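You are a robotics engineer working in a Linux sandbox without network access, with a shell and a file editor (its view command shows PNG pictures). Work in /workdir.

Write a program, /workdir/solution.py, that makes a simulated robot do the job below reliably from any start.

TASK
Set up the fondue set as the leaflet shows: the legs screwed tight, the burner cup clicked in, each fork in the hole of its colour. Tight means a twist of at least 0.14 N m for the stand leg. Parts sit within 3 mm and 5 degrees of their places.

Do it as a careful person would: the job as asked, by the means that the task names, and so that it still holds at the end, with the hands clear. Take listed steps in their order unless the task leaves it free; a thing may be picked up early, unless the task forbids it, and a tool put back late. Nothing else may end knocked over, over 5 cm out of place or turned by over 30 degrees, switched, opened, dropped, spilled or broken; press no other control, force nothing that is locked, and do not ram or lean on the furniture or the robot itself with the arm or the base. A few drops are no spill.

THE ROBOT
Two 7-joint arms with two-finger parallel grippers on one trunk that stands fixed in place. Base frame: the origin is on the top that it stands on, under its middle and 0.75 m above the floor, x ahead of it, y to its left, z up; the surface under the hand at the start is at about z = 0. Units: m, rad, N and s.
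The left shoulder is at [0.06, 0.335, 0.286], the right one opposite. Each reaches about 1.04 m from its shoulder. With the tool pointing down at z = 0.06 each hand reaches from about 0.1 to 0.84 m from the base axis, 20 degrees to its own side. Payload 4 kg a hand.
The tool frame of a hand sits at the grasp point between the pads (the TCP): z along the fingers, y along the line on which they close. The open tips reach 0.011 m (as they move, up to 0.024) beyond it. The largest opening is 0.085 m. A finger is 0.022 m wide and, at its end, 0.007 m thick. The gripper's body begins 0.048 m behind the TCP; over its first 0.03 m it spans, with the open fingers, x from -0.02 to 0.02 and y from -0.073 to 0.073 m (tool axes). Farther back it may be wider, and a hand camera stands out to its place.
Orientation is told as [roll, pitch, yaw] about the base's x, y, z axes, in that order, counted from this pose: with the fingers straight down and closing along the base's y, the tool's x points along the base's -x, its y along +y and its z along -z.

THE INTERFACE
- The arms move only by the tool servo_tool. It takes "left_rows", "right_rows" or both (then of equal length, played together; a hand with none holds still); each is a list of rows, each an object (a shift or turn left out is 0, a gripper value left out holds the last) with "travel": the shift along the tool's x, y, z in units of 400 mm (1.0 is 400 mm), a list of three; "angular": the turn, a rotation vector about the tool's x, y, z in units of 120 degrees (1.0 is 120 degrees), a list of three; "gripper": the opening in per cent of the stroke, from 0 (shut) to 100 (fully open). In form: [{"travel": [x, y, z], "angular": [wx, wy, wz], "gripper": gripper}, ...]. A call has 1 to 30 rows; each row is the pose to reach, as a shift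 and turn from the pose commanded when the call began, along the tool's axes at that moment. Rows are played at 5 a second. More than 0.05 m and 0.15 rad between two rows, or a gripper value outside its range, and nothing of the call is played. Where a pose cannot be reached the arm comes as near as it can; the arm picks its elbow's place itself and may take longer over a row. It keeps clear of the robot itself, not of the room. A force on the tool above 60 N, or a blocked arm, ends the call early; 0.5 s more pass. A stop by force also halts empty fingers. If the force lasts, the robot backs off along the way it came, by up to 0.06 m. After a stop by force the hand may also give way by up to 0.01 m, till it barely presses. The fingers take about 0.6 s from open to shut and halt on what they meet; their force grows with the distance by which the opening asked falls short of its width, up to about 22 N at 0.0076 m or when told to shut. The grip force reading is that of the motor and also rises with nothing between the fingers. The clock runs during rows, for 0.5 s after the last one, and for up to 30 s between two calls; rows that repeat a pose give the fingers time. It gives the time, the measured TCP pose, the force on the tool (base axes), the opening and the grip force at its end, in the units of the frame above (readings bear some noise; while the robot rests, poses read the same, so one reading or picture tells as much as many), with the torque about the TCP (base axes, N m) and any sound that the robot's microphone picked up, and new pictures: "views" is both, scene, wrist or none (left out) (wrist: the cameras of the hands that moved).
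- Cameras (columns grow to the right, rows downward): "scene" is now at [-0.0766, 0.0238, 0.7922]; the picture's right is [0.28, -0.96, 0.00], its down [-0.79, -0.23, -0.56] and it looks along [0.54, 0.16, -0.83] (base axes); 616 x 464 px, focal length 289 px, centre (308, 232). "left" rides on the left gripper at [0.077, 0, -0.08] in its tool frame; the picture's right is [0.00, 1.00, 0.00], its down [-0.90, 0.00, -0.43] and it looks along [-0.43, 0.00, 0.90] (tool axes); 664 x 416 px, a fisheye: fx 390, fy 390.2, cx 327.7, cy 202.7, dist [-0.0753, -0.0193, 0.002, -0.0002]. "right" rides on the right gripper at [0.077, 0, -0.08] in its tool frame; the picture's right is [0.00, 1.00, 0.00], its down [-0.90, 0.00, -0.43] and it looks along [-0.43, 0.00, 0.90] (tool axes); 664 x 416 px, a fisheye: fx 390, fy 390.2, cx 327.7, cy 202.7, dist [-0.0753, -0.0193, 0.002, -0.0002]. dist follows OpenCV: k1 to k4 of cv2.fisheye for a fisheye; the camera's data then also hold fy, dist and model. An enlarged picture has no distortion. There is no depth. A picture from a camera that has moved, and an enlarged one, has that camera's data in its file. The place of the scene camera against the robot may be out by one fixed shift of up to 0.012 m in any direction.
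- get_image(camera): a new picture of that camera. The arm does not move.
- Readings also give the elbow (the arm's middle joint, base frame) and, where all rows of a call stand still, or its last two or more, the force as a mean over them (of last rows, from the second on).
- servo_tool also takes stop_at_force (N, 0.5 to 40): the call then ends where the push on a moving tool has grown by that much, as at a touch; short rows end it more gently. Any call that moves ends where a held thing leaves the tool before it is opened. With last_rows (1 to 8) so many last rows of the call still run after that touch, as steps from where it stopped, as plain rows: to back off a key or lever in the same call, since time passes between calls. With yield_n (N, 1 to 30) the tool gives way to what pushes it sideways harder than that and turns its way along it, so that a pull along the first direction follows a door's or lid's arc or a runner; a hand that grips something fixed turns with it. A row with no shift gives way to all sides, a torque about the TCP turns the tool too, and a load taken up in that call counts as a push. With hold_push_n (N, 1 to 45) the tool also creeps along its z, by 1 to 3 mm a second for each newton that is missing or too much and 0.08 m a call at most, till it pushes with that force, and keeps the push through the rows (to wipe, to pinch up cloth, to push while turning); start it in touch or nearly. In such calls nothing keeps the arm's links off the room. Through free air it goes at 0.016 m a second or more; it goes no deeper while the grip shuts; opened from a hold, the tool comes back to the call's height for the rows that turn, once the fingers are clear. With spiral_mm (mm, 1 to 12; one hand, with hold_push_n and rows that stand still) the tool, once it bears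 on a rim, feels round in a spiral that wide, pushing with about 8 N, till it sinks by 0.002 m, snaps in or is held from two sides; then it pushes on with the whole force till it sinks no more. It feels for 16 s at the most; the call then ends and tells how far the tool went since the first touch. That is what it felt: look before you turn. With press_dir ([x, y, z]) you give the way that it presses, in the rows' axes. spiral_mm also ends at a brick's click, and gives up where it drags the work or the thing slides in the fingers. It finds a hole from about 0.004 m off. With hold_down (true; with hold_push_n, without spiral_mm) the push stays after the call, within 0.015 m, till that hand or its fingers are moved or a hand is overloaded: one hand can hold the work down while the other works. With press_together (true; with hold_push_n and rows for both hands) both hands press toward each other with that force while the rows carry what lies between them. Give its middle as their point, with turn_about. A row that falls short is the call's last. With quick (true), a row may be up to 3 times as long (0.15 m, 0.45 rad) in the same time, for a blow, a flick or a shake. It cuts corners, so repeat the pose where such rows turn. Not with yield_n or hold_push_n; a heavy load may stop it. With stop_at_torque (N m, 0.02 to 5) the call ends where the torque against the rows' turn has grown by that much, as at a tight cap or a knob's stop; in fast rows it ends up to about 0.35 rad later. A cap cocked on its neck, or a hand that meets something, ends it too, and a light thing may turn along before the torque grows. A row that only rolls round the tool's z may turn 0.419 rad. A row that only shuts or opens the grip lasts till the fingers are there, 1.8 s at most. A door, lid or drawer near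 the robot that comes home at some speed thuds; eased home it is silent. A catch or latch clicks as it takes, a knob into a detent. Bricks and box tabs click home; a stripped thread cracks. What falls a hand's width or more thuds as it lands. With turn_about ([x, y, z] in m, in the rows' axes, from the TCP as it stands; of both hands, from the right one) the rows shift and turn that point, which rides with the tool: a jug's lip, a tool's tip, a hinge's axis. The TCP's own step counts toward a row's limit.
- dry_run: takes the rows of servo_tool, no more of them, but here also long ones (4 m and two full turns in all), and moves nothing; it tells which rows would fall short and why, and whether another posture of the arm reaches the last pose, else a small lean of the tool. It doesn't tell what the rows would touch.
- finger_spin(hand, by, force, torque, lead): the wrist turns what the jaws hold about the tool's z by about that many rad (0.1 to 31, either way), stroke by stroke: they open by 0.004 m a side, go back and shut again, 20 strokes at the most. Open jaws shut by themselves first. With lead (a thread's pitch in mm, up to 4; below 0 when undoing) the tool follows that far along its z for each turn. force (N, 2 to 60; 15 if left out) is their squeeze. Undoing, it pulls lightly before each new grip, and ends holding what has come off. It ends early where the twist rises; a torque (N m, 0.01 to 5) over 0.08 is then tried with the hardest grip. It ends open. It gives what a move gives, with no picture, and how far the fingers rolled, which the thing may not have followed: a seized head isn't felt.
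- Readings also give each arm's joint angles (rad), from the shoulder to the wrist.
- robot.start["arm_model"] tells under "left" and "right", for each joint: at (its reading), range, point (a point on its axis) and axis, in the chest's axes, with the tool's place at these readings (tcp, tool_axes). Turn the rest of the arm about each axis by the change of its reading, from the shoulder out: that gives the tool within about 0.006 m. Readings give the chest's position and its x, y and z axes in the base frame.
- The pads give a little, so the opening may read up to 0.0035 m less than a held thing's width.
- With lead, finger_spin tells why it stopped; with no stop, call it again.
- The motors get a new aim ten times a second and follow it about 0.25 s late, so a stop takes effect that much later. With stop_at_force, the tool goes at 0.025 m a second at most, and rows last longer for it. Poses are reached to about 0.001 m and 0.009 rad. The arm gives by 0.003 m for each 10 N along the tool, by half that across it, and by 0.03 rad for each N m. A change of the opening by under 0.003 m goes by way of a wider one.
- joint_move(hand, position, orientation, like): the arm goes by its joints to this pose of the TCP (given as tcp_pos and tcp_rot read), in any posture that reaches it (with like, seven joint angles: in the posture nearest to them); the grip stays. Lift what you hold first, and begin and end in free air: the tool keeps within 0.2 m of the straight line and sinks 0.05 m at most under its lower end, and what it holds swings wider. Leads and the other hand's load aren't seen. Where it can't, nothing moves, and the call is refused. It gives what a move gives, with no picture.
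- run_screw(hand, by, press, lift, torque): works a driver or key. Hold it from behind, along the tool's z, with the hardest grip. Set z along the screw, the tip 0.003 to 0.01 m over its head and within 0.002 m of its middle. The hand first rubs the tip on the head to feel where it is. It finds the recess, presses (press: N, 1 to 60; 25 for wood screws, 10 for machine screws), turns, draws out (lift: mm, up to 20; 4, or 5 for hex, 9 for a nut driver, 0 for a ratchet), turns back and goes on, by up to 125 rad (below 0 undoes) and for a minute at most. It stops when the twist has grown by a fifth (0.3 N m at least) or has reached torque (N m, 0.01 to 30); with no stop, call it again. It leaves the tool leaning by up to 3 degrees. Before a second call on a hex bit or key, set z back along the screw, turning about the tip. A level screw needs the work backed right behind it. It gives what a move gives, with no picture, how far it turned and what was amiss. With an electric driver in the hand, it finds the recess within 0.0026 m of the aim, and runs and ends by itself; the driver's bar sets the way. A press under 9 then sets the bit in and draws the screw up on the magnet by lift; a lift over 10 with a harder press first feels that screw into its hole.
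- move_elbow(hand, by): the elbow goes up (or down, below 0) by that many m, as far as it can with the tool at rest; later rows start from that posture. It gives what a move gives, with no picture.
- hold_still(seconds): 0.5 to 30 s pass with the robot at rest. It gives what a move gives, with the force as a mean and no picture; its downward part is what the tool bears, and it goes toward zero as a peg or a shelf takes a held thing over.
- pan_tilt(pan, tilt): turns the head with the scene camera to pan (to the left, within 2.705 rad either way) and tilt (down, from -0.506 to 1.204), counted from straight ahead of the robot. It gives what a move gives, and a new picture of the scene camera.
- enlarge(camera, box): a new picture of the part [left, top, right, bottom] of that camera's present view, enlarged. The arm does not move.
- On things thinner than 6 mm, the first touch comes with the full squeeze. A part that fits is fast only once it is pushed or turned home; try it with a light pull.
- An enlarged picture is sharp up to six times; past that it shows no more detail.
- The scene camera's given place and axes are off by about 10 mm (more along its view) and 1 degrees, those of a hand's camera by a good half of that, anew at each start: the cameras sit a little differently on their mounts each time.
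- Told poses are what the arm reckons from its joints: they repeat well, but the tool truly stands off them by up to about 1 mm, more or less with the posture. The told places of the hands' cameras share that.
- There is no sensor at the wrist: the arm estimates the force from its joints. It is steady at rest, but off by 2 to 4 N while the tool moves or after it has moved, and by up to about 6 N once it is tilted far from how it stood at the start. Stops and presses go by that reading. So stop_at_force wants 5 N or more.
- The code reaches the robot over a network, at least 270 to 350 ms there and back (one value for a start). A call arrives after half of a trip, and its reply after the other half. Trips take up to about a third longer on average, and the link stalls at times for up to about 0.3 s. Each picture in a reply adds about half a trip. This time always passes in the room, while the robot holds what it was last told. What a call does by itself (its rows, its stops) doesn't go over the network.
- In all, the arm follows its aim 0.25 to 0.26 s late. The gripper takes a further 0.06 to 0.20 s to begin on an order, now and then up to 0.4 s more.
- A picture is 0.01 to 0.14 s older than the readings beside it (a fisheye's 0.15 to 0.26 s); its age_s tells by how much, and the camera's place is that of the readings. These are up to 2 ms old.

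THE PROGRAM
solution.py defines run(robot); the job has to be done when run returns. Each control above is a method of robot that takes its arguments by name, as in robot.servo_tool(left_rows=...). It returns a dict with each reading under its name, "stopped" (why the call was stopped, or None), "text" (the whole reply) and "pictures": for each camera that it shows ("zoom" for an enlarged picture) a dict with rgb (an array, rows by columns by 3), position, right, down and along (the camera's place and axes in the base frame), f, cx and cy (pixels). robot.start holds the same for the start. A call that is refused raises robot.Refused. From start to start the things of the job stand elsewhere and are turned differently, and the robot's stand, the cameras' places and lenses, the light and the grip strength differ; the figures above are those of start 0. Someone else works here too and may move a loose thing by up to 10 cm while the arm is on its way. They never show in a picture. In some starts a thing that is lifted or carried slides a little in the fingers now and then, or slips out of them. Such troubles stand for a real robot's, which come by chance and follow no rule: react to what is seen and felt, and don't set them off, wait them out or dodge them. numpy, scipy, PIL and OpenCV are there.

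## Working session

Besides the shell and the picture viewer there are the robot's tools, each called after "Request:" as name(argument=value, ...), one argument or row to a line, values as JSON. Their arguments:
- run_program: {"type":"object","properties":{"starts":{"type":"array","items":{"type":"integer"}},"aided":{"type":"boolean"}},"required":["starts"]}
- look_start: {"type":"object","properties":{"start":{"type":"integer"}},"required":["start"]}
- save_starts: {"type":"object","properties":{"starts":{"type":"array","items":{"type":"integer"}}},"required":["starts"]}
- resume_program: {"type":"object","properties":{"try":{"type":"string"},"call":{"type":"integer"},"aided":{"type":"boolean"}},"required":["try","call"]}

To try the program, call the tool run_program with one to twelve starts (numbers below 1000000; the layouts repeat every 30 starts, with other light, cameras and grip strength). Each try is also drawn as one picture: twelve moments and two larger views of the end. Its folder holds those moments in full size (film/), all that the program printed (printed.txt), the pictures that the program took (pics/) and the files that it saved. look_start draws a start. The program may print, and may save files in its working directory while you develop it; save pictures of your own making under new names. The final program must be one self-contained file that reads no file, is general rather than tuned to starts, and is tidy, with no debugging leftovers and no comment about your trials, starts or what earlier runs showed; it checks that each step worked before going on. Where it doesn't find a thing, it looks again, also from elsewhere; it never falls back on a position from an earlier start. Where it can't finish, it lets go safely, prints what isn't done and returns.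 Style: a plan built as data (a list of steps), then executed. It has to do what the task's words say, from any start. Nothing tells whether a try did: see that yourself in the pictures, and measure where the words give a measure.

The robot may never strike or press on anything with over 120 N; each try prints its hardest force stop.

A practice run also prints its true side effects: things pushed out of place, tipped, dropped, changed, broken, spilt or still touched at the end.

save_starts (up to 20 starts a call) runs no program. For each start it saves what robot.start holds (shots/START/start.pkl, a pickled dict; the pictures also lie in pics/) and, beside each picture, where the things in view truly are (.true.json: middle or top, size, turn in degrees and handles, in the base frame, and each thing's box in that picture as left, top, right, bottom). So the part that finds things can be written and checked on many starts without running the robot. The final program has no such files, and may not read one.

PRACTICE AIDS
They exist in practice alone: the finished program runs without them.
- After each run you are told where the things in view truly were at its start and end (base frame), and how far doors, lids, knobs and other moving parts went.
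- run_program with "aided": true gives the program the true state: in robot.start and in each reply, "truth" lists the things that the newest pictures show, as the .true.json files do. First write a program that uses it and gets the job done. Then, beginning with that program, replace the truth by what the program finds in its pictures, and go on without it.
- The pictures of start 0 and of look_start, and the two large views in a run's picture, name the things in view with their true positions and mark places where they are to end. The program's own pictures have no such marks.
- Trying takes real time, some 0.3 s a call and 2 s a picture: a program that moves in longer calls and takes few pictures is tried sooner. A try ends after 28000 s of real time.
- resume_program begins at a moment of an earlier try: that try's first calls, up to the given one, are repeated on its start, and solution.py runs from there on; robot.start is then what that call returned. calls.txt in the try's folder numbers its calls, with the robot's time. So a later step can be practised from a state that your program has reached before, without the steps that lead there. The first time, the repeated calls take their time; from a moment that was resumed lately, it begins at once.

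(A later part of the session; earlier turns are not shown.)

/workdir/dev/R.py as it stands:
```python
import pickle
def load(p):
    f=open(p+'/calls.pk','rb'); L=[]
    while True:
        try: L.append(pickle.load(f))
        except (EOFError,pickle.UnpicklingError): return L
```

```bash
cd /workdir; cat src/b_parts.py; cat dev/x4.py dev/cfg.py
```

```text
# ------------------------------------------------------------------------------ the parts

@dataclass
class Hold:
    """How a part is held: across it, or by its wall at a radius from its axis."""
    width: float
    low: float              # height on the part that the fingertips reach down to
    slack: float            # how much wider than the part the fingers open
    radius: float = 0.0
    slope: float = 0.0      # of the wall
    bearings: tuple = tuple(around(24))
    bite: float = 0.008     # how far the fingertips reach past the point where they grip

    def overhang(self, tilt):
        return self.bite * abs(math.cos(tilt)) + 0.009 * abs(math.sin(tilt))

    def loosened(self):
        """The opening at which the fingers let go."""
        return self.width + min(self.slack, 0.012)


@dataclass
class Paint:
    """Points in or beside a part that show, or do not show, one of some colours."""
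    colours: str
    points: np.ndarray
    wanted: bool = True


def dots(radius, *heights, count=8):
    """Points on circles round the axis; sizes in mm."""
    return np.array([(radius * math.cos(a), radius * math.sin(a), z) for z in heights for a in around(count)]) / 1000


@dataclass
class Rest:
    """A way in which a part rests, and its colours then. The first of them lie over the origin."""
    pose: np.ndarray
    paint: tuple


def upright(*paint):
    return Rest(np.eye(4), paint)


def lying(middle, height, slope, *paint):
    """A part on its side, with a point of its axis at some height over the origin."""
    return Rest(shift(z=height) @ turn(X, math.pi / 2 + slope) @ shift(z=-middle), paint)


@dataclass
class Marks:
    """Colours that settle what an outline hardly tells, and the moves of the part that they choose among."""
    moves: list
    paint: tuple
    weight: float           # by how much less well the outline may fit where they put the part


@dataclass(eq=False)
class Kind:
    """The shape of a part, in a frame with z along its axis and the origin at its lower end."""
    name: str
    solids: list
    outline: Outline
    rests: list = None                   # the usual one first
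    hold: Hold = None
    depth: float = 0.0                   # how far it goes into or over what takes it
    play: float = 0.003                  # from how far over its place it may be let go
    period: float = 0.0                  # the turn after which it looks the same; 0 if it is round
    marks: Marks = None
    core: Paint = None                   # points that show its colour from every side
    underside: Outline = NO_OUTLINE      # edges that show only once it has fallen over
    spares: tuple = ()                   # other holds, for when it has fallen

    def rest_like(self, pose):
        return min(self.rests, key=lambda rest: np.abs(rest.pose - pose)[2, 2:] @ [1, 10])

    def on_table(self):
        """The pose in which it is best put down on the table."""
        return self.rests[-1 if self in FORKS else 0].pose

    def balls(self):
        return np.vstack([solid.balls() for solid in self.solids])

    def points(self, pose):
        """Points all over a part of this kind at some pose."""
        return apply(pose, self.balls()[:, :3])

    def turns(self, pose):
        """Poses, turned about the axis, that are as good as a given one."""
        return [pose @ turn(Z, angle) for angle in np.arange(0, 6.28, self.period or math.pi / 12)]

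    def turned_like(self, pose, other):
        """Of the poses that are as good as a given one, the nearest to another."""
        way = inverse(pose) @ other
        angle = math.atan2(way[1, 0] - way[0, 1], way[0, 0] + way[1, 1])
        return pose @ turn(Z, round(angle / self.period) * self.period if self.period else angle)

    def laid(self, pose):
        """A pose shifted so that the part touches the table, with its middle over the origin."""
        points = self.points(pose)
        return shift(*-points[:, :2].mean(0), -points[:, 2].min()) @ pose

    def bulk(self):
        return np.ptp(self.balls()[:, :3], axis=0).prod()


BOARD_TOP = 0.018
HOLDER_TOP = 0.128
STUDS = [apply(turn(Z, a - THIRD), [0.075, 0, 0]) for a in around(3)]     # first the one with least room round it
HOLES = [np.array([(k - 2.5) * 0.031, -0.155, 0]) for k in range(6)]
FORK_COLOURS = ("red", "yellow", "green", "blue", "white", "purple")
METAL = "grey dark"

BOARD = Kind(
    "board",
    [box((-0.1075, 0.1075), (-0.1845, 0.099), (0, 0.0165)), tube(0.029, 0.0335, BOARD_TOP, 0.0218),
     box((-0.105, 0.105), (-0.173, -0.137), (0.114, HOLDER_TOP))]
    + [tube(0, 0.005, BOARD_TOP, 0.114).at(shift(x, -0.155)) for x in (-0.097, 0.097)]
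    + [tube(0, 0.003, BOARD_TOP, 0.028).at(shift(*stud)) for stud in STUDS],
    rectangle((-0.1077, 0.1077), (-0.1846, 0.0988), 0.0165, 0.016, 20)
    + turned((40, 18), (34, 18), (33.5, 22), (29.8, 22), (28.5, 19.5), (28.5, 18), (20, 18), ridges=CONTOUR)
    + repeated(turned((9, 18), (3, 18), (3, 27.5), (1.9, 30), (0, 30), ridges=CONTOUR), [shift(*s) for s in STUDS])
    + repeated(turned((20, 128.4), (13.6, 128.4), (5.9, 128.4), (5.9, 125)), [shift(*hole) for hole in HOLES]))
LEG = Kind(
    "leg", [tube(0, 0.0126, 0, 0.014), tube(0, 0.008, 0, 0.08), tube(0, 0.004, 0, 0.089), tube(0, 0.0025, 0, 0.093)],
    turned((0, 0), (13, 0), (12.3, 14), (8, 14), (8, 80), (4, 80), (4, 87.8), (2.4, 93), (0, 93)),
    [upright(Paint(METAL, dots(5.5, 80)), Paint(METAL, dots(10, 14, count=12)), Paint(METAL, dots(19, 7, 80), False)),
     lying(0.045, 0.0102, 0.0625, Paint(METAL, dots(3, 39, 45, 51, count=2)),
           Paint(METAL, np.vstack([dots(3, 22, 30, 62, 74, count=2), dots(6, 7, count=2)])),
           Paint(METAL, np.vstack([dots(17, 28, 50, 72, count=2), dots(0, -9, 102, count=1)]), False))],
    Hold(0.016, 0.037, 0.022), depth=0.008, core=Paint(METAL, dots(3, *range(6, 80, 12), count=2)),
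    spares=[Hold(0.016, low, 0.007) for low in (0.022, 0.037, 0.06)])
FOOT = Hold(0.0255, 0.002, 0.014, bearings=tuple(around(48)))     # the leg by its foot, which has eight flats
CUP = Kind(
    "burner cup", [tube(0.023, 0.0277, 0, 0.024), tube(0, 0.027, 0, 0.004)],
    turned((0, 0), (27.6, 0), (28, 23), (27, 24), (23.1, 24), (23.1, 20)),
    [upright(Paint("dark", dots(20, 6, 18)), Paint("dark", dots(40, 12), False))],
    Hold(0.056, 0.007, 0.016), depth=0.004, core=Paint("dark", dots(23, 4, 20)),
    spares=[Hold(0.056, low, 0.007) for low in (0, 0.014)] + [Hold(0.0049, 0.012, 0.01, 0.0255)])
TIN = Kind(
    "fuel tin", [tube(0, 0.0224, 0, 0.037)],
    turned((0, 1), (22.4, 1), (22.4, 4.5), (22.4, 30.5), (22.4, 36))
    + turned((22.4, 37), (21.3, 38), (15.9, 38), (0, 38)),
    [upright(Paint("blue", dots(10, 38)), Paint("grey", dots(19, 38)))],
    Hold(0.045, 0.024, 0.016), depth=0.021, core=Paint("blue grey", dots(18, 7, 31)),
    spares=[Hold(0.045, low, 0.007) for low in (-0.002, 0.011, 0.024)])
DAMPER = Kind(
    "damper", [tube(0.023, 0.026, 0, 0.007), tube(0.009, 0.025, 0.007, 0.01), tube(0.009, 0.012, 0.007, 0.018)],
    turned((0, 0), (26.1, 0), (26.1, 7), (25, 10), (13, 10)) + turned((11, 18), (8.9, 18), (8.9, 15)),
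    [upright(Paint(METAL, dots(20, 7, count=12)), Paint(METAL, dots(35, 5), False),
             Paint("dark", dots(20, 10), False))],
    Hold(0.052, 0.0018, 0.016), depth=0.006, core=Paint(METAL, dots(21, 7, count=16)),
    underside=turned((9, 10), (9, 7), (12, 7)) + turned((23.2, 7), (23.2, 0), (26.1, 0)),
    spares=[Hold(0.052, low, 0.007) for low in (-0.008, 0.0018)] + [Hold(0.024, 0.0115, 0.008)])
RING = Kind(
    "pot ring",
    [tube(0.043, 0.049, 0, 0.016)]
    + [box((0.047, 0.068), (-0.008, 0.008), (0, 0.005)).at(turn(Z, a)) for a in around(3)]
    + [tube(0.0047, 0.0108, 0, 0.005).at(shift(*stud)) for stud in STUDS],
    turned((43, 3), (43, 0), (49, 0), (49, 15.8), (43, 15.8), (43, 13), ridges=CONTOUR)
    + repeated(turned((4.7, 3), (4.7, 0), (10.9, 0), (10.9, 5.2), (4.7, 5.2), (4.7, 3), ridges=CONTOUR).at(shift(0.075))
               + bar((0.051, 0.065), (-0.008, 0.008), (0.0005, 0.005)), [turn(Z, a) for a in around(3)]),
    [upright(Paint("dark", dots(46, 8, count=18)), Paint("dark", dots(26, 8), False),
             Paint("dark", np.vstack([dots(radius, 3, count=3) for radius in (60, 67, 83)])))],
    Hold(0.006, 0.002, 0.018, 0.046, bearings=tuple(a + b for a in around(3) for b in (-0.8, -0.52, -0.25))),
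    depth=0.015, period=THIRD, core=Paint("dark", dots(46, 8, count=18)),
    spares=[Hold(0.006, low, 0.008, 0.046) for low in (-0.008, 0.002, 0.008)])
HANDLE = tuple(Paint(METAL, np.array([(x, y, 0.05) for x in (0.078, 0.089, 0.1, 0.111) for y in across]), wanted)
               for across, wanted in (((-0.008, 0, 0.008), True), ((-0.014, 0.014), False)))
POT = Kind(
    "pot",
    [tube(0.052, 0.056, 0.012, 0.061, flare=0.08), tube(0, 0.052, 0.009, 0.013), tube(0, 0.042, 0, 0.012),
     box((0.058, 0.122), (-0.0095, 0.0095), (0.0422, 0.0565))],
    turned((42, 9), (54.2, 13), (58, 61), (53.9, 61), (53.5, 56))
    + bar((0.072, 0.115), (-0.0095, 0.0095), (0.0422, 0.0565)),
    [upright(Paint("red", dots(49, 20, 55)), Paint("red", dots(80, 36), False), HANDLE[0])],
    Hold(0.004, 0.04, 0.02, 0.0547, 0.08), depth=0.008, period=2 * math.pi,
    marks=Marks([turn(Z, angle - math.pi) for angle in around(600)], HANDLE, 1.0), core=Paint("red", dots(51, 16, 56)),
    underside=turned((0, 0), (39.3, 0), (42.5, 3), (42.5, 9), ridges=CONTOUR))
CROCK = Kind(
    "crock",
    [tube(0.0494, 0.0532, 0.045, 0.058), tube(0.05, 0.059, 0.0464, 0.0497), tube(0.0443, 0.0483, 0, 0.046, flare=0.22),
     tube(0, 0.041, 0, 0.005)],
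    turned((52, 46.4), (59, 46.4), (59, 49.7), (53.2, 49.7), (53.2, 58), (49.4, 58), (49.4, 55)),
    [upright(Paint("grey", np.vstack([dots(30, 20), dots(51, 48)])), Paint("grey", dots(74, 40), False))],
    Hold(0.0094, 0.044, 0.016, 0.0541), depth=0.046,
    core=Paint("grey", np.vstack([dots(38, 6), dots(51, 50)])),
    underside=turned((0, 0), (39.2, 0), (43.6, 3.8), (53, 41), ridges=CONTOUR))
LID = Kind(
    "lid",
    [tube(0, 0.0535, 0.006, 0.009), tube(0, 0.048, 0, 0.009), tube(0, 0.006, 0, 0.025), tube(0, 0.0115, 0.025, 0.036)],
    turned((48, 6), (53.9, 6), (53.9, 9), (12, 11), ridges=CONTOUR)
    + turned((6, 25.3), (11.8, 25.3), (11.8, 34.6), (9.9, 37), (0, 37), ridges=CONTOUR),
    [upright(Paint("red", dots(46, 8, count=12)), Paint("red", dots(65, 8), False), Paint("dark", dots(6, 31)))],
    Hold(0.024, 0.018, 0.02), depth=0.006, core=Paint("red", dots(47, 7, count=16)),
    underside=turned((0, 0), (46.5, 0), (48.5, 2), (48.5, 6), ridges=CONTOUR),
    spares=[Hold(0.024, 0.022, 0.008), Hold(0.009, 0.0045, 0.014, 0.034, math.pi / 2)])


def fork(colour):
    shade = colour.replace("white", "grey")
    paint = [Paint(shade, dots(2, 136, 142, count=2)), Paint(shade, dots(3, 108, 122, 156, 170, count=2))]
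    paint += [Paint(METAL, dots(0, 12, 40, 60, 86, 95, count=1)), Paint("grey", dots(7, 30, 70, count=2), False)]
    ends = (Paint(shade, dots(3, 103, 106, 109, 168, 171, 174, count=2)),
            Paint(shade, dots(3, 180, 183, 186, count=2), False))
    beside = dots(13, 70, 95, 120, 135, count=2)
    return Kind(
        f"{colour} fork",
        [tube(0, 0.0037, 0, 0.022), tube(0, 0.0017, 0, 0.09), tube(0, 0.0042, 0.09, 0.101),
         tube(0, 0.006, 0.101, 0.175)],
        turned((1.8, 24), (1.8, 82), (4.2, 89.5), (4.2, 101), (6.5, 101), (6.5, 173.6), (5, 176.4), (0, 177),
               ridges=CONTOUR)
        + repeated(straight((0.0034, 0, 0.006), (0.0036, 0, 0.023), X, X + Y, 5), [np.eye(4), turn(Z, math.pi)]),
        [lying(0.139, 0.022, 0, *paint, Paint("wood", beside, False)),
         lying(0.139, 0.0065, 0, *paint, Paint("wood", beside))],
        Hold(0.013, 0.119, 0.006), depth=0.101, play=0.08,
        marks=Marks([shift(z=z) for z in np.arange(-0.016, 0.0161, 0.001)], ends, 0.05),
        core=Paint(shade, dots(2, *range(106, 173, 11), count=2)),
        spares=[Hold(0.013, low, 0.005, bite=bite) for low in (0.104, 0.122, 0.14, 0.158) for bite in (0.008, 0.004)]
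        + [Hold(0.0034, low, 0.008, bite=0.005) for low in (0.035, 0.058)])


FORKS = [fork(colour) for colour in FORK_COLOURS]
CRADLE = [box((-0.02, 0.02), (-0.022, -0.018), (0.043, 0.18))]     # a fork's share of its rack, in the fork's frame
CRADLE += [box((-0.02, 0.02), (-0.022, -0.006), (z, z + 0.008)) for z in (0.05, 0.107, 0.147)]
CRADLE += [box((x, x + 0.008), (-0.022, 0.004), (z, z + 0.008)) for x in (-0.02, 0.012) for z in (0.05, 0.147)]
PROPPED = shift(0.004, 0, 0.007) @ turn(Z, -math.pi / 2) @ turn(X, math.pi / 3)     # how the leaflet's face leans
LEAFLET = Kind(
    "leaflet", [box((-0.21, 0.21), (0, 0.297), (-0.2, 0)).at(PROPPED)],
    rectangle((-0.21, 0.21), (0, 0.297), 0, 0, 30).at(PROPPED))


@dataclass(eq=False)
class Part:
    name: str
    kind: Kind
    pose: np.ndarray = None     # None while it has not been found
    sure: float = 0.0           # how well it was made out, from 0 to 1
    lost_at: np.ndarray = None  # where to look first for a part that went missing
    fitted: bool = False
    fallen: bool = False        # whether it may rest any way and on anything

    def solids(self):
        if self.pose is None:
            return []
        racked = self.kind in FORKS and not self.fallen and self.pose[2, 1] > 0.95 and self.pose[2, 3] > 0.015
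        return [solid.at(self.pose) for solid in self.kind.solids + (CRADLE if racked else [])]

    def lose(self, fallen=False):
        self.lost_at, self.pose, self.sure, self.fitted = self.middle() * [1, 1, 0], None, 0.0, False
        self.fallen |= fallen

    def middle(self):
        return apply(self.pose, [0, 0, self.kind.hold.low])


STAND = [tube(0, 0.052, 0, 0.05), box((-0.09, 0.045), (-0.035, 0.035), (0, 0.13))]
STAND += [capsule((0.06, y, 0), (0.06, y, 0.29), 0.052) for y in (-0.33, 0.33)]
TABLE = box((-2, 2), (-2, 2), (-1, 0))
MAST = capsule((-0.02, 0, 0.1), (-0.09, 0, 0.85), 0.045)


def room(board):
    """The walls and the counter round the table, in whose middle the board is laid out."""
    solids = [box((-2, 2), (-1.6, -0.595), (-1, 2)), box((0.33, 1.3), (-2, 2), (-1, 2)),
              box((-0.3, 0.4), (0.595, 1.3), (-1, 0.19))]
    return [solid.at(shift(*apply(board, [0, -0.0425, 0]))) for solid in solids]


ROLLS = (0.0, 0.15, -0.15, 0.27, -0.27, 0.37, -0.37)     # how far from level the fingers may close on a lying part


def grasps(part, hold, tilt):
    """Tool poses that hold the part, with the tool tilted about the line its fingers close on."""
    pose, bearings, tools = part.pose, hold.bearings, []
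    if 0.5 < lean(pose) < 2.6 and hold.slope < 1:
        level = math.atan2(pose[2, 1], pose[2, 0])
        bearings = [level + roll + side for roll in ROLLS for side in (0, math.pi)]
    for bearing in bearings:
        end = pose @ turn(Z, bearing) @ shift(0, hold.radius, hold.low) @ turn(X, -hold.slope)
        slant = tilt + math.atan2(end[2, 0], end[2, 2])
        spot = end @ shift(z=hold.overhang(slant)) @ turn(Y, slant)
        spot[2, 3] = max(spot[2, 3], 0.0015 + hold.overhang(tilt))
        tools.append(spot @ DOWN @ shift(z=hold.bite - fingertip(hold.width)))
    return tools


def run(robot):
    cv2.setNumThreads(1)
    job = Job(robot, PLAN); b = job.bench
    rng = np.random.default_rng(int(abs(robot.start['left_tcp_pos'][0]) * 1e4) + SEED)
    names = [*rng.choice(['first leg', 'second leg', 'third leg'], 1), *rng.choice(STACK, NSTACK, replace=False), *rng.choice([k.name for k in FORKS], NFORK, replace=False)]
    _insert = Job.insert
    def insert(self, place):
        load = self.load; part = load.part; kind = part.kind; hand = load.hand
        if part.name not in names: return _insert(self, place)
        names.remove(part.name)
        here = hand.pose[:3, 3] * [1, 1, 0]; there = (b.board.pose @ place)[:3, 3] * [1, 1, 0]
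        ob = Obstacles(job.solids(hand, planning=False) + [SLAB]); balls = np.vstack([gripper_balls(hand.opening), carried(load.held, kind.balls())])
        mode = rng.choice(['lift', 'lift', 'way', 'over']) if kind in FORKS else 'way'
        if mode == 'lift':
            hand.go(shift(*rng.normal(0, .012, 2), -rng.uniform(0, .05)) @ hand.pose @ turn(Z, rng.normal(0, .12)) @ turn(Y, rng.normal(0, .15)))
        elif mode == 'over':
            job.carry_over(place); hand.go(shift(*rng.normal(0, .012, 2), 0) @ hand.pose)
        else:
            tilt = rng.choice([0, .4, .8]) if kind in (POT, CROCK, LID, *FORKS) else rng.choice([.3, .9, 1.4])
            for _ in range(10):
                at = here + rng.uniform(0, 1) * (there - here); ch = []
                if np.linalg.norm(at - there) > .05 and abs(apply(inverse(b.board.pose), at)[1] + .155) < .045: continue
                for z in np.arange(.15, .33, .02):
                    for y in around(12):
                        for s in (1, -1):
                            t = shift(*at) @ shift(z=z) @ turn(Z, y) @ turn(Y, s * tilt) @ DOWN
                            if ob.gaps(carried(t, balls)).min() > .022: ch += [Choice(c, hand, t, t, q) for q, c in zip(*hand.options([t], ob))]
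                    if ch: break
                if (c := cheapest(ch)) and job.route(c): job.travel(c); break
        P('  INJECT', part.name, mode, '#%d' % _N[0], 'at', apply(inverse(b.board.pose), hand.pose[:3, 3]) * 1e3, 'lean %.0f' % np.degrees(lean(hand.pose @ load.held)))
        hand.grip(min(load.hold.width + .025, STROKE)); job.link.call('hold_still', seconds=.5)
        hand.slide(raised(hand.pose, .03)); hand.grip(0); self.check_hold()
        return _insert(self, place)
    Job.insert = insert
    broken = False
    for step in PLAN:
        if broken and step.part and step.kind not in FORKS: continue
        try: job.do(step)
        except Hopeless as reason:
            P('!! HOPELESS', step.text, reason); job.give_up()
            if not step.part: return
            broken |= step.kind not in FORKS; part = job.parts[step.part]; part.fallen = False; part.fitted = True; job.banned.clear()
            if part.pose is None: part.pose = shift(5, 5)
            job.steps = [s for s in job.steps if s.part != step.part and not (broken and s.kind is LID)]
    P('END')

SEED=0; STACK=['burner cup','fuel tin','damper','pot ring','pot','crock','lid']; NSTACK=3; NFORK=2
```

```bash
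cd /workdir; cat src/f_bench.py
```

```text
# ------------------------------------------------------------------------------ what is on the table

class Bench:
    """Where the board, the leaflet and the parts are known to be."""

    def __init__(self, parts):
        self.board, self.leaflet = Part("board", BOARD), Part("leaflet", LEAFLET)
        self.parts, self.room = parts, []
        self.holes = {}     # for each kind of fork, the place of its hole on the board
        self.spent = []     # where forks have lain, and their rack may still be

    def solids(self, *without):
        things = [self.board, self.leaflet, *self.parts]
        rack = self.spent if any(part.fallen for part in self.parts) else []
        return STAND + rack + [solid for thing in things if thing not in without for solid in thing.solids()]

    def lost(self):
        return [part for part in self.parts if part.pose is None]

    def sighting(self, picture, part, body):
        outline = part.kind.outline + part.kind.underside if part.fallen else part.kind.outline
        return Sighting(picture, outline, body, part.kind.solids, self.solids(part) + picture.fingers)

    def best_fit(self, picture, part, starts, spans, step):
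        """The pose, shifted from one of some starts along the spans, whose edges fit best."""
        shifts, fits = lattice(step, *spans), []
        for start in starts:
            scores = self.sighting(picture, part, lambda: start).scores(shifts, step)
            fits.append((scores.max(), shift(*shifts[scores.argmax()]) @ start))
        return max(fits, key=lambda fit: fit[0])[1]

    def find_board(self, picture):
        """Find the board and the leaflet behind it in a picture of the head's camera."""
        starts = [shift(0.4, y) @ turn(Z, yaw) for y in (-0.3, 0, 0.3) for yaw in np.arange(-0.3, 0.31, 0.1)]
        board = Guess(self.best_fit(picture, self.board, starts, (0.18 * X, 0.16 * Y), 0.006), FLAT)
        sighting = self.sighting(picture, self.board, lambda: board.pose)
        refine([sighting], [board, picture.lens.mount], (5, 4, 3, 3, 2, 2))
        if sighting.support() < 0.7:
            return False
        self.board.pose, self.room = board.pose, room(board.pose)
        starts = [board.pose @ shift(0.14, -0.03) @ turn(Z, yaw) for yaw in np.arange(-0.12, 0.13, 0.03)]
        leaflet = Guess(self.best_fit(picture, self.leaflet, starts, (0.04 * X, 0.14 * Y), 0.004), FLAT)
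        sighting = self.sighting(picture, self.leaflet, lambda: leaflet.pose)
        refine([sighting], [leaflet], (4, 3, 2, 2))
        self.leaflet.pose = leaflet.pose
        return sighting.support() > 0.5

    def calibrate(self, pictures):
        """Fit the hands' cameras to their own fingers and to the board, and the board with them."""
        sightings, mounts = [], {picture.lens.mount: picture.lens.mount.values.copy() for picture in pictures}
        for picture in pictures:
            fingers = Sighting(picture, finger_outline(picture.opening), lambda tool=picture.carrier: tool)
            if not picture.lens.mount.values.any():
                shifts = lattice(0.0012, 0.011 * X, 0.011 * Y, 0.011 * Z)
                scores = fingers.scores(shifts @ picture.carrier[:3, :3].T, 0.0012)
                picture.lens.mount.values[:3] = -shifts[scores.argmax()]
                refine([fingers], [picture.lens.mount], (6, 6, 4, 3, 2, 2))
            sightings.append(fingers)
        starts = [self.board.pose @ turn(Z, yaw) for yaw in np.arange(-0.06, 0.07, 0.02)]
        board = Guess(self.best_fit(pictures[-1], self.board, starts, (0.05 * X, 0.05 * Y), 0.002), FLAT)
        sightings += [self.sighting(picture, self.board, lambda: board.pose) for picture in pictures]
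        refine(sightings, [board, *mounts], (10, 8, 6, 4, 3, 2, 2))
        if min(sighting.support() for sighting in sightings) < 0.48:
            for mount, values in mounts.items():
                mount.values = values
            return False
        self.leaflet.pose = board.pose @ inverse(self.board.pose) @ self.leaflet.pose
        self.board.pose, self.room = board.pose, room(board.pose)
        return True

    def read_holes(self, pictures):
        """Tell by the holes' colours which fork goes where; False if the pictures leave it in doubt."""
        for picture in pictures:
            self.take_white(picture)
        discs = apply(self.board.pose, np.array(HOLES)[:, None] + dots(10, 1000 * HOLDER_TOP, count=16))
        paints = [fork.rests[0].paint[0] for fork in FORKS]
        shares = np.max([[picture.share(paint, discs) for paint in paints] for picture in pictures], axis=0)
        forks, holes = linear_sum_assignment(shares, maximize=True)
        self.holes = {FORKS[k]: HOLES[hole] for k, hole in zip(forks, holes)}
        return np.sort(shares[forks, holes])[1] > 0.6

    def move_board(self, pose):
        """The board has been seen at a pose; what is fitted to it goes along."""
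        pose = shift(*pose[:2, 3]) @ turn(Z, heading(pose[:, 0]))
        for part in self.parts:
            if part.fitted:
                part.pose = pose @ inverse(self.board.pose) @ part.pose
        self.board.pose = pose

    def track_board(self, pictures):
        """The board's pose as these pictures show it, or None if they show that it is gone."""
        known, found, best = self.board.pose, None, 0.45
        if len(self.sighting(pictures[0], self.board, lambda: known).rows) < 40:
            return known
        for span, step, swing, doubt in ((0, 0.002, 0, 0), (0.016, 0.002, 0.06, 0.03), (0.11, 0.004, 0.3, 0.15)):
            starts = [known @ turn(Z, yaw) for yaw in np.arange(-swing, swing + 0.01, 0.03)]
            start = self.best_fit(pictures[0], self.board, starts, (span * X, span * Y), step)
            board = Guess(start, (0.003, 0.003, 0.0007, 0.002, 0.002, 0.01))
            sightings = [self.sighting(picture, self.board, lambda: board.pose) for picture in pictures]
            refine(sightings, [board], (8, 6, 4, 3, 2))
            if (support := sightings[0].support() - doubt) > best:
                found, best = board.pose, support
            if best > 0.68:
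                break
        if found is not None:
            self.move_board(found)
        return found

    # -- loose parts

    def table(self, picture, step):
        """Points of the table top and the board that lie in the picture, near enough to make things out."""
        points = apply(self.board.pose, [-0.07, -0.0425, 0]) + lattice(step, 0.38 * X, 0.6 * Y)
        on_board = (np.abs(apply(inverse(self.board.pose), points)[:, :2] - [0, -0.0425]) < [0.108, 0.142]).all(1)
        points[on_board, 2] = BOARD_TOP
        near = np.linalg.norm(points - picture.pose[:3, 3], axis=1) < 1.9e-3 * picture.focal
        return points[near & picture.holds(picture.spots(points))]

    def take_white(self, picture):
        """Learn from the bare table how the picture's camera shows colours."""
        points = self.table(picture, 0.02)
        points = points[(points[:, 2] < 0.01) & unhidden(points, picture.pose[:3, 3], self.solids() + picture.fingers)]
        if len(points) > 100 or picture.lens.wood is None:
            picture.lens.wood = np.median(sample(picture.rgb, picture.spots(points)[None])[0], 0).astype(np.float32)

    def candidates(self, picture, part, count=4):
        """Poses on the table at which the picture shows the part's colours, each with its odds."""
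        kind, others, found = part.kind, self.solids(part), []
        table = self.table(picture, 0.004)
        if part.lost_at is None:
            table = table[table[:, 2] < 0.01]
        for rest in kind.rests[:1 if part.lost_at is None else None]:
            core = apply(rest.pose, rest.paint[0].points)
            places = table[picture.share(rest.paint[0], table[:, None] + core) > 0.55]
            if not len(places):
                continue
            middles = places + core.mean(0)
            places = places[(Obstacles(others).gaps(np.c_[middles, np.zeros(len(middles))]) > 0.003)
                            & unhidden(middles, picture.pose[:3, 3], others + picture.fingers)]
            period = kind.period if lean(rest.pose) < 1 else 2 * math.pi
            poses = [turn(Z, yaw) @ rest.pose for yaw in np.arange(0, period + 0.01, 0.08)]
            scores = np.array([np.prod([picture.share(paint, places[:, None] + apply(pose, paint.points))
                                        for paint in rest.paint], axis=0) for pose in poses])
            best = scores.max(0)
            for k in peaks(places, best, 0.025, count):
                plateau = (best > 0.85 * best[k]) & (np.linalg.norm(places - places[k], axis=1) < 0.025)
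                k = np.linalg.norm(places - places[plateau].mean(0), axis=1).argmin()
                yaws = np.flatnonzero(scores[:, k] >= best[k])
                odds = 1.0 if rest is kind.rests[0] else 0.85
                found.append((best[k], odds, shift(*places[k]) @ poses[yaws[len(yaws) // 2]]))
        found.sort(key=lambda entry: -entry[0])
        return [(odds, pose) for score, odds, pose in found[:count] if score > max(0.2, 0.6 * found[0][0])]

    def fit(self, pictures, part, start, spreads, pivot=None, reaches=(20, 16, 12, 9, 6, 4, 3, 2)):
        """Lay a part's outline on some pictures. Returns how well it fits (0 to 1), and the part's pose."""
        guess = Guess(start, spreads, pivot)
        sightings = [self.sighting(picture, part, lambda: guess.pose) for picture in pictures]
        refine(sightings, [guess], reaches)
        return max(sighting.support() for sighting in sightings), guess.pose

    def judge(self, picture, part, start, at_rest=True):
        """How sure the picture makes it (0 to 1) that the part is near a pose, and where."""
        middle = shift(*apply(start, [0, 0, part.kind.hold.low]))
        yaws = (0, -0.025, 0.025, -0.05, 0.05) if lean(start) > 1 else (0,)
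        starts = [middle @ turn(Z, yaw) @ inverse(middle) @ start for yaw in yaws]
        pose = self.best_fit(picture, part, starts, (0.01 * X, 0.01 * Y), 0.002)
        shares = [self.sighting(picture, part, lambda: pose).shown()]
        if shares[0] < 0.3:
            return 0.0, start
        support, pose = self.fit([picture], part, pose, FLAT, reaches=NEAR)
        if part.kind.marks and support > 0.3:
            if (marked := read_marks([picture], part.kind.marks, pose)) is None:
                shares.append(0.55)
            elif (other := self.fit([picture], part, marked, FLAT, reaches=NEAR))[0] > support - part.kind.marks.weight:
                support, pose = other
        if at_rest and start[2, 3] < 0.04:
            shares += [picture.share(paint, apply(pose, paint.points)) for paint in part.kind.rest_like(start).paint]
        return support * np.prod(np.minimum(np.array(shares) / 0.7, 1)), pose

    def search(self, picture, parts):
        """Look for some parts in a picture, the large ones first, and keep the surest finds."""
        self.take_white(picture)
        for part in sorted(parts, key=lambda part: (-part.kind.bulk(), part.sure)):
            for odds, start in self.candidates(picture, part):
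                sure, pose = self.judge(picture, part, start)
                if odds * sure > max(part.sure, 0.55):
                    part.sure, part.pose = odds * sure, pose

    def review(self, picture, wanted):
        """Check that a wanted part, and the loose ones in full view, are still in their places."""
        self.take_white(picture)
        for part in self.parts:
            if part.pose is None or (part.fitted and part is not wanted):
                continue
            near = np.linalg.norm(part.middle() - picture.pose[:3, 3]) < 0.4
            if part is wanted or (near and self.sighting(picture, part, lambda: part.pose).shown() > 0.85):
                sure, pose = self.judge(picture, part, part.pose, not part.fallen)
                if sure > 0.4:
                    part.sure, part.pose = sure, pose
                elif part is wanted or sure < 0.25:
                    part.lose()
        self.search(picture, [part for part in self.parts
                              if not part.fallen and (part.pose is None or (part is wanted and part.kind in FORKS))])

    def pinpoint(self, picture, part):
        """Measure a part from close by; False if it is not where it was."""
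        free = part.fallen or lean(part.pose) > 1
        spreads = (0.002, 0.002, 0.002, 0.01, 0.01, 0.02) if free else (0.002, 0.002, 0, 0, 0, 0.02)
        support, pose = self.fit([picture], part, part.pose, spreads, shift(*part.middle()))
        if support > 0.4:
            part.pose = pose
        return support > 0.4

    # -- parts that have fallen

    def tumbles(self, pictures, part, near, step=0.004):
        """Poses round a point at which all pictures show the part's colour, each with shifts that do as well."""
        core, counts = part.kind.core, np.array([85, 85, 57])
        grid = (np.moveaxis(np.indices(counts), 0, -1) - counts // 2 * [1, 1, 0]) * step + near
        hull = np.mean([picture.share(core, grid[..., None, :]) for picture in pictures], axis=0) ** 2
        hull[hull > 0.3] *= Obstacles(self.solids(part)).gaps(np.c_[grid[hull > 0.3], 0 * hull[hull > 0.3]]) > -0.001
        hull = np.uint8(250 / len(core.points) * hull * (1 - 0.7 * uniform_filter(hull, 25)))
        hull[..., -1] = 0
        poses = [turn(Z, k * 2.4) @ turn(X, math.acos(height)) @ shift(*-core.points.mean(0))
                 for k, height in enumerate(np.linspace(-1, 1, 260))]
        maps = []
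        for pose in poses:
            offsets = np.round(apply(pose, core.points) / step).astype(int)
            maps.append(sum(np.roll(hull, -offset, (0, 1, 2)) for offset in offsets))
            maps[-1][..., :max(round(-part.kind.points(pose)[:, 2].min() / step) - 1, 0)] = 0
        grid, maps = grid.reshape(-1, 3), np.reshape(maps, (len(poses), -1))
        best = maps.max(0)
        for peak in peaks(grid, best, 0.04, 4):
            close = np.flatnonzero(np.linalg.norm(grid - grid[peak], axis=1) < 0.03)
            for pose, scores in zip(poses, maps[:, close]):
                if scores.max() > max(0.8 * best[peak], 0.6 * best.max(), 90):
                    places = grid[close[scores > 0.8 * scores.max()]]
                    yield shift(*places.mean(0)) @ pose, places - places.mean(0)

    def weigh(self, pictures, part, start):
        """How well a part that rests near some pose fits two of the pictures at least, and its pose."""
        spreads = 0.004, 0.004, 0.004, 0.1, 0.1, 0.1
        pose = self.fit(pictures, part, start, spreads, shift(*part.kind.points(start).mean(0)), (8, 6, 5, 4, 3, 2))[1]
        if part.kind.marks and (marked := read_marks(pictures, part.kind.marks, pose)) is not None:
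            pose = marked
        elif part.kind.period:
            starts = [pose @ turn(Z, angle) for angle in np.arange(0, part.kind.period, 0.05)]
            pose = self.best_fit(pictures[0], part, starts, (), 0.002)
        pose = self.fit(pictures, part, pose, spreads, shift(*part.kind.points(pose).mean(0)), NEAR)[1]
        sightings = [self.sighting(picture, part, lambda: pose) for picture in pictures]
        supports = sorted(sighting.support() * min(sighting.shown() / 0.5, 1) for sighting in sightings)
        gap = Obstacles(self.solids(part) + [TABLE]).gaps(carried(pose, part.kind.balls())).min()
        return np.mean(supports[-2:]) - 30 * max(-gap - 0.003, 0), pose

    def locate(self, pictures, part, near):
        """Look for a part that may rest any way and on anything, in pictures from several sides of a point."""
        fits = []
        for start, shifts in self.tumbles(pictures, part, near):
            scores = sum(self.sighting(picture, part, lambda: start).scores(shifts, 0.004) for picture in pictures)
            fits.append((scores.max(), shift(*shifts[scores.argmax()]) @ start))
        starts = [pose for _, pose in sorted(fits, key=lambda fit: -fit[0])[:24]]
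        starts += [] if part.pose is None else [part.pose]
        part.sure, part.pose = 0.0, None
        for sure, pose in [self.weigh(pictures, part, start) for start in starts]:
            if sure > max(part.sure, 0.6):
                part.sure, part.pose = sure, pose

    # -- parts in the hand and in their places

    def in_hand(self, pictures, part, held):
        """The pose of a held part in the tool's axes, or None if the pictures do not show it."""
        pads, start = pictures[0].carrier @ shift(z=0.012), pictures[0].carrier @ held
        spreads = 0.002, 0.0005, 0.002, 0.02, 0.03, 0.02
        for searched in (False, True):
            support, pose = self.fit(pictures, part, start, spreads, pads)
            if support > 0.5:
                turned = [pose @ turn(Z, yaw) for yaw in (-0.045, 0.045) if part.kind.marks and part.kind.period]
                fits = [(support + 0.03, pose)] + [self.fit(pictures, part, other, spreads, pads) for other in turned]
                return inverse(pictures[0].carrier) @ max(fits, key=lambda fit: fit[0])[1]
            if not searched:
                starts = [pads @ turn(Y, angle) @ inverse(pads) @ start for angle in np.arange(-0.6, 0.61, 0.04)]
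                start = self.best_fit(pictures[0], part, starts, 0.03 * pads[:3, [0, 2]].T, 0.0015)
        return None

    def sits(self, pictures, part, place, leeway):
        """Whether the pictures show the part in its place on the board. Its pose is set as they show it."""
        board = self.track_board(pictures)
        if board is None:
            raise Setback("the board is not where it was")
        kind, spreads = part.kind, (0.002, 0.002, 0.0015, 0.03, 0.03, 0.05)
        start = goal = kind.turned_like(board @ place, part.pose)
        part.fitted = False
        for searched in (False, True):
            support, pose = self.fit(pictures, part, start, spreads)
            if support > 0.5 and kind.marks and kind.period:
                if (marked := read_marks(pictures, kind.marks, pose)) is None:
                    return False
                support, pose = self.fit(pictures, part, marked, spreads)
            if support > 0.5:
                distance, angle = apart(pose, kind.turned_like(goal, pose))
                part.sure, part.fitted = 1.0, distance < leeway and angle < 0.06
                part.pose = kind.turned_like(self.board.pose @ place, goal) if part.fitted else pose
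                break
            if not searched:
                starts = [raised(goal, height) @ turn(Z, yaw) for height in (0, 0.005, 0.01, 0.015)
                          for yaw in (np.arange(-0.3, 0.31, 0.06) if kind.period else [0])]
                start = self.best_fit(pictures[0], part, starts, (0.015 * X, 0.015 * Y), 0.0015)
        return part.fitted
```

```bash
cd /workdir; cat dev/logger.py; cat dev/C.py; ls runs/028_start8 runs/028_start8/pics | head -30
```

```text
import pickle, time, os, builtins
np.set_printoptions(precision=1,suppress=True,linewidth=220,floatmode='fixed')
_OUT=open(os.environ.get('OUTTXT','out.txt'),'w',buffering=1); _LOG=open(os.environ.get('CALLS','calls.pk'),'wb'); _N=[0]; TRUTH={}; SUP=[]; JOB=[]
def P(*a): builtins.print(*a,file=_OUT)
def print(*a): P('!!',*a); builtins.print(*a)
_call=Link.call
def _logged(self,control,**k):
    if not _N[0]: pickle.dump({a:(v if a!='pictures' else {c:{x:y for x,y in p.items() if x!='rgb'} for c,p in v.items()}) for a,v in self.robot.start.items()},_LOG)
    _N[0]+=1
    try: r=_call(self,control,**k)
    except Setback as e: P(' #',_N[0],'REFUSED',str(e)[:200]); pickle.dump((_N[0],control,k,str(e)),_LOG); raise
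    rec={a:v for a,v in r.items() if a not in('pictures','arm_model')}
    rec['cams']={c:{a:v for a,v in p.items() if a!='rgb'} for c,p in r.get('pictures',{}).items()}
    pickle.dump((_N[0],control,k,rec),_LOG); _LOG.flush()
    if 'truth' in r and r.get('pictures'): TRUTH['now']=r['truth']
    keep=[l.replace('the force on the tool changed by as much as was asked','force').split('; the commanded')[0][:170] for l in r['text'].split('\n') if l and not l.startswith(('left_','right_','chest','head','clock')) and 'joints allow' not in l and ' times' not in l]
    if keep and control not in('get_image','enlarge'): P(' #',_N[0],control,r.get('clock'),' | '.join(keep))
    return r
Link.call=_logged
_TN={'leg':'stand leg','damper':'burner damper','pot':'fondue pot','crock':'dip crock','lid':'fondue lid'}
def cmp(kind,pose):
    if pose is None: return 'None'
    b=kind.balls()[:,:3]; c=(b.max(0)+b.min(0))/2
    if kind in FORKS: c=np.array([0,0,.0885])
    name=_TN.get(kind.name,kind.name.replace(' fork',' fondue fork'))
    ts=[t for t in TRUTH.get('now') or [] if t['name']==name]
    if not ts: return ''
    cs=[apply(pose@turn(Z,a),c) for a in (around(3) if kind is RING else [0])]
    t,c=min(((t,c) for t in ts for c in cs),key=lambda tc:np.linalg.norm(tc[0]['centre']-tc[1]))
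    return 'err %s lean %.1f/%s'%((c-t['centre'])*1e3,np.degrees(lean(pose)),t['tilt'])+(' yaw %.1f/%s'%(np.degrees(heading(pose[:,0])),t['yaw']) if kind.period else '')
def _tw(a,b): return untwist(inverse(a)@b)*[1e3,1e3,1e3,57.3,57.3,57.3] if a is not None and b is not None else None
_sup=Sighting.support
def _s(self): v=_sup(self); SUP.append('%.2f/%d'%(v,len(self.rows))); return v
Sighting.support=_s
_CASES=open(os.environ.get('CASES','cases.pk'),'wb')
_look=Lens.look
def _l(self,*a,**k):
    p=_look(self,*a,**k); p.n=_N[0]; return p
Lens.look=_l
def _enc(x):
    if isinstance(x,Picture): return ('pic',getattr(x,'n',0),x.lens.name,x.carrier,x.opening,x.lens.mount.values.copy(),x.lens.wood,[(f.pose,f.half,f.ring,f.flare,f.skin) for f in x.fingers])
    if isinstance(x,Part): return ('part',x.name)
    if isinstance(x,list): return [_enc(y) for y in x]
    return x
def _case(name,b,a):
    pickle.dump((name,_N[0],[(p.name,p.pose,p.sure,p.lost_at,p.fitted,p.fallen) for p in [b.board,b.leaflet,*b.parts]],_enc(list(a)),TRUTH.get('now')),_CASES); _CASES.flush()
def wrap(cls,name,show):
    f=getattr(cls,name)
    def g(self,*a,**k):
        if cls is Bench: _case(name,self,a)
        n=len(SUP); before=show(self,a,None,None); r=f(self,*a,**k)
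        t=show(self,a,r,before)
        if t: P('  ',name,'#%d'%_N[0],t,' '.join(SUP[n:][-4:]))
        del SUP[n:]; return r
    setattr(cls,name,g)
wrap(Bench,'calibrate',lambda s,a,r,b:1 if b is None else f'{r} {untwist(s.board.pose)[[0,1,5]]*1e3}')
wrap(Bench,'in_hand',lambda s,a,r,b:1 if b is None else f'{_tw(a[2],r)} '+(cmp(a[1].kind,a[0][0].carrier@r) if r is not None else ''))
wrap(Bench,'track_board',lambda s,a,r,b:[s.board.pose] if b is None else f'{_tw(b[0],r)}')
wrap(Bench,'pinpoint',lambda s,a,r,b:[a[1].pose] if b is None else f'{r} {_tw(b[0],a[1].pose)} {cmp(a[1].kind,a[1].pose)}')
wrap(Bench,'review',lambda s,a,r,b:[{p:p.pose for p in s.parts}] if b is None else f'{a[1].sure:.2f} {cmp(a[1].kind,a[1].pose)} '+' '.join(f'[{p.name} MOVED {None if p.pose is None else (p.pose-q)[:3,3]*1e3}]' for p,q in b[0].items() if q is not None and (p.pose is None or np.linalg.norm((p.pose-q)[:3,3])>.006)))
wrap(Bench,'search',lambda s,a,r,b:[[p for p in a[1] if p.pose is None]] if b is None else b[0] and f'found {[p.name for p in b[0] if p.pose is not None]}'[:100])
_ref=refine; LAST=[]
def refine(s,g,*a): _ref(s,g,*a); LAST[:]=[s,g]
wrap(Bench,'sits',lambda s,a,r,b:1 if b is None else f'{r} {LAST[1][0].values*[1e3,1e3,1e3,57.3,57.3,57.3]} {cmp(a[1].kind,LAST[1][0].pose)}')
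wrap(Bench,'read_holes',lambda s,a,r,b:1 if b is None else f'{r} '+' '.join('%s:%.0f'%(k.name[:3],v[0]*1e3) for k,v in s.holes.items()))
def _legs():
    return ' '.join('%s %s z%.1f'%(t['name'][-4:],t['yaw'],t['centre'][2]*1e3) for t in TRUTH.get('now') or [] if t['name'] in('stand leg','fondue base'))
wrap(Job,'confirm',lambda s,a,r,b:1 if b is None else (_legs() if a[1].kind is LEG else ''))
wrap(Job,'cheapest_grasp',lambda s,a,r,b:[time.process_time()] if b is None else (f'{r.hand.name} cost {r.cost:.1f} tilt {np.pi-lean(r.tool):.2f}' if r else 'NONE')+' cpu %.1f'%(time.process_time()-b[0]))
_gr=Hand.grip
def _g(self,o):
    r=_gr(self,o)
    if self.reading('grasp_force')>3 and abs(self.opening-FOOT.width)<.003: P('   grip #%d %.4f -> %.4f %.1f N'%(_N[0],o,self.opening,self.reading('grasp_force')))
    return r
Hand.grip=_g
wrap(Job,'lower',lambda s,a,r,b:1 if b is None else f'short {r*1e3:.1f} F {s.load.hand.reading("wrist_force")}')
wrap(Job,'choose_carry',lambda s,a,r,b:[time.process_time()] if b is None else (f'{r.hand.name} cost {r.cost:.1f} tilt {np.pi-lean(r.tool):.2f} at {a[0].pose[:3,3]*1e3}' if r else 'NONE')+' cpu %.1f'%(time.process_time()-b[0]))
_do=Job.do
def _d(self,step):
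    JOB[:]=[self]; P('==',step.text,'#%d'%_N[0],'t',self.link.readings['clock'],'cpu %.0f'%time.process_time())
    try: return _do(self,step)
    except Hopeless: raise
    except Exception:
        import traceback; P(traceback.format_exc()); raise
Job.do=_d
_nip=Job.nip
def _n(self,hand,part,squeeze):
    O=[]; sl=hand.slide
    def s2(*a,**k):
        O.append('%.1f/%.2f'%(hand.opening*1e3,hand.reading('ft_torque')[2])); return sl(*a,**k)
    hand.slide=s2
    try: r=_nip(self,hand,part,squeeze)
    finally: del hand.slide
    p=hand.pose[:2,3]; tr=sorted([(np.linalg.norm(p-t['centre'][:2]),t['yaw']) for t in self.link.readings.get('truth') or [] if t['name']=='stand leg'])
    P('   nip #%d'%_N[0],r,' '.join(O),'yaw',tr[0][1] if tr else None,'elbow',hand.reading('elbow')*1e3); return r
Job.nip=_n
wrap(Bench,'locate',lambda s,a,r,b:[time.process_time(),a[1].sure] if b is None else f'{a[1].name} search {b[1]:.2f} -> {a[1].sure:.2f} {cmp(a[1].kind,a[1].pose)} at {None if a[1].pose is None else apply(inverse(s.board.pose),a[1].middle())*1e3} cpu {time.process_time()-b[0]:.0f}')
wrap(Job,'take',lambda s,a,r,b:1 if b is None else a[0].fallen and 'hold %d opening %.1f slant %.2f'%([id(x) for x in [a[0].kind.hold,*a[0].kind.spares]].index(id(s.load.hold)),r.opening*1e3,np.arccos(np.clip(-s.load.held[2,2],-1,1))))
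wrap(Job,'choose_spot',lambda s,a,r,b:1 if b is None else 'lean %.0f tool %.2f at %s'%(np.degrees(lean(r.tool@s.load.held)),np.pi-lean(r.tool),r.tool[:3,3]*1e3))
_wo=way_out
def way_out(*a): r=_wo(*a); P('   way_out',r*1e3); return r
# replay of logged Bench calls
import os,sys; os.environ['OMP_NUM_THREADS']='1'; os.environ['OPENBLAS_NUM_THREADS']='1'
sys.path.insert(0,'/workdir/dev')
from S import *
from R import load
from PIL import Image
cv2.setNumThreads(1)
KINDS={'first leg':LEG,'second leg':LEG,'third leg':LEG,**{k.name:k for k in [CUP,TIN,DAMPER,RING,POT,CROCK,LID,*FORKS]}}
_TN={'leg':'stand leg','damper':'burner damper','pot':'fondue pot','crock':'dip crock','lid':'fondue lid'}
class Run:
    def __init__(s,name):
        s.name=name; s.dir=f'/workdir/runs/{name}'; L=load(s.dir); s.start=L[0]; s.calls={r[0]:r for r in L[1:]}
        for c,p in s.start['pictures'].items(): p['rgb']=np.array(Image.open(glob.glob(f'{s.dir}/pics/000_{c}.png')[0]).convert('RGB'))
        s.files=dict(zip([r[0] for r in L[1:] if r[1]=='enlarge'],sorted(glob.glob(s.dir+'/pics/*_zoom.png'),key=lambda f:int(os.path.basename(f).split('_')[0]))))
        s.cases=[]; f=open(s.dir+'/cases.pk','rb')
        while True:
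            try: s.cases.append(pickle.load(f))
            except (EOFError,pickle.UnpicklingError): break
    def pic(s,e,LN):
        _,n,lens,carrier,opening,mount,wood,fingers=e
        d=dict(s.calls[n][3]['cams']['zoom']); d['rgb']=np.array(Image.open(s.files[n]).convert('RGB'))
        LN[lens].mount.values=mount.copy(); LN[lens].wood=wood
        p=Picture(d,LN[lens],carrier,opening); p.fingers=[Solid(*f) for f in fingers]; p.n=n; p.truth=s.calls[n][3].get('truth'); return p
    def case(s,c):
        name,n,parts,args,truth=c; LN=lenses(s.start)
        b=Bench([Part(nm,KINDS[nm],*rest) for nm,*rest in parts[2:]]); b.board.pose=parts[0][1]; b.leaflet.pose=parts[1][1]; b.room=room(b.board.pose)
        def dec(x):
            if isinstance(x,tuple) and x[0]=='pic': return s.pic(x,LN)
            if isinstance(x,tuple) and x[0]=='part': return [p for p in b.parts if p.name==x[1]][0]
            if isinstance(x,list): return [dec(y) for y in x]
            return x
        return b,dec(args),truth
    def get(s,name,n): return s.case([c for c in s.cases if c[0]==name and c[1]==n][0])
    def all(s,name,part=None):
        return [c for c in s.cases if c[0]==name and (part is None or any(isinstance(a,tuple) and a[0]=='part' and part in a[1] for a in c[3]))]
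def tof(kind,pose,truth):
    b=kind.balls()[:,:3]; c=(b.max(0)+b.min(0))/2
    if kind in FORKS: c=np.array([0,0,.0885])
    name=_TN.get(kind.name,kind.name.replace(' fork',' fondue fork'))
    ts=[t for t in truth or [] if t['name']==name]
    if not ts or pose is None: return None,np.full(3,np.nan)
    cs=[apply(pose@turn(Z,a),c) for a in (around(3) if kind is RING else [0])]
    t,c=min(((t,c) for t in ts for c in cs),key=lambda tc:np.linalg.norm(tc[0]['centre']-tc[1]))
    return t,(c-t['centre'])*1e3
def runs(prefix): return sorted([os.path.basename(d) for d in glob.glob(f'/workdir/runs/{prefix}_start*')],key=lambda n:int(n.split('start')[1]))
def save(ims,path='/tmp/v.png',cols=3,size=520):
    ims=[cv2.resize(i,(size,size),interpolation=cv2.INTER_AREA) for i in ims]
    while len(ims)%cols: ims.append(np.zeros_like(ims[0]))
    Image.fromarray(np.vstack([np.hstack(ims[i:i+cols]) for i in range(0,len(ims),cols)])).save(path)
runs/028_start8:
calls.pk
calls.txt
cases.pk
film
film.png
out.txt
pics
printed.txt
solution.py

runs/028_start8/pics:
000_left.json
000_left.png
000_right.json
000_right.png
000_scene.json
000_scene.png
005_zoom.json
005_zoom.png
008_zoom.json
008_zoom.png
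012_zoom.json
012_zoom.png
014_zoom.json
014_zoom.png
017_zoom.json
017_zoom.png
022_zoom.json
022_zoom.png
```

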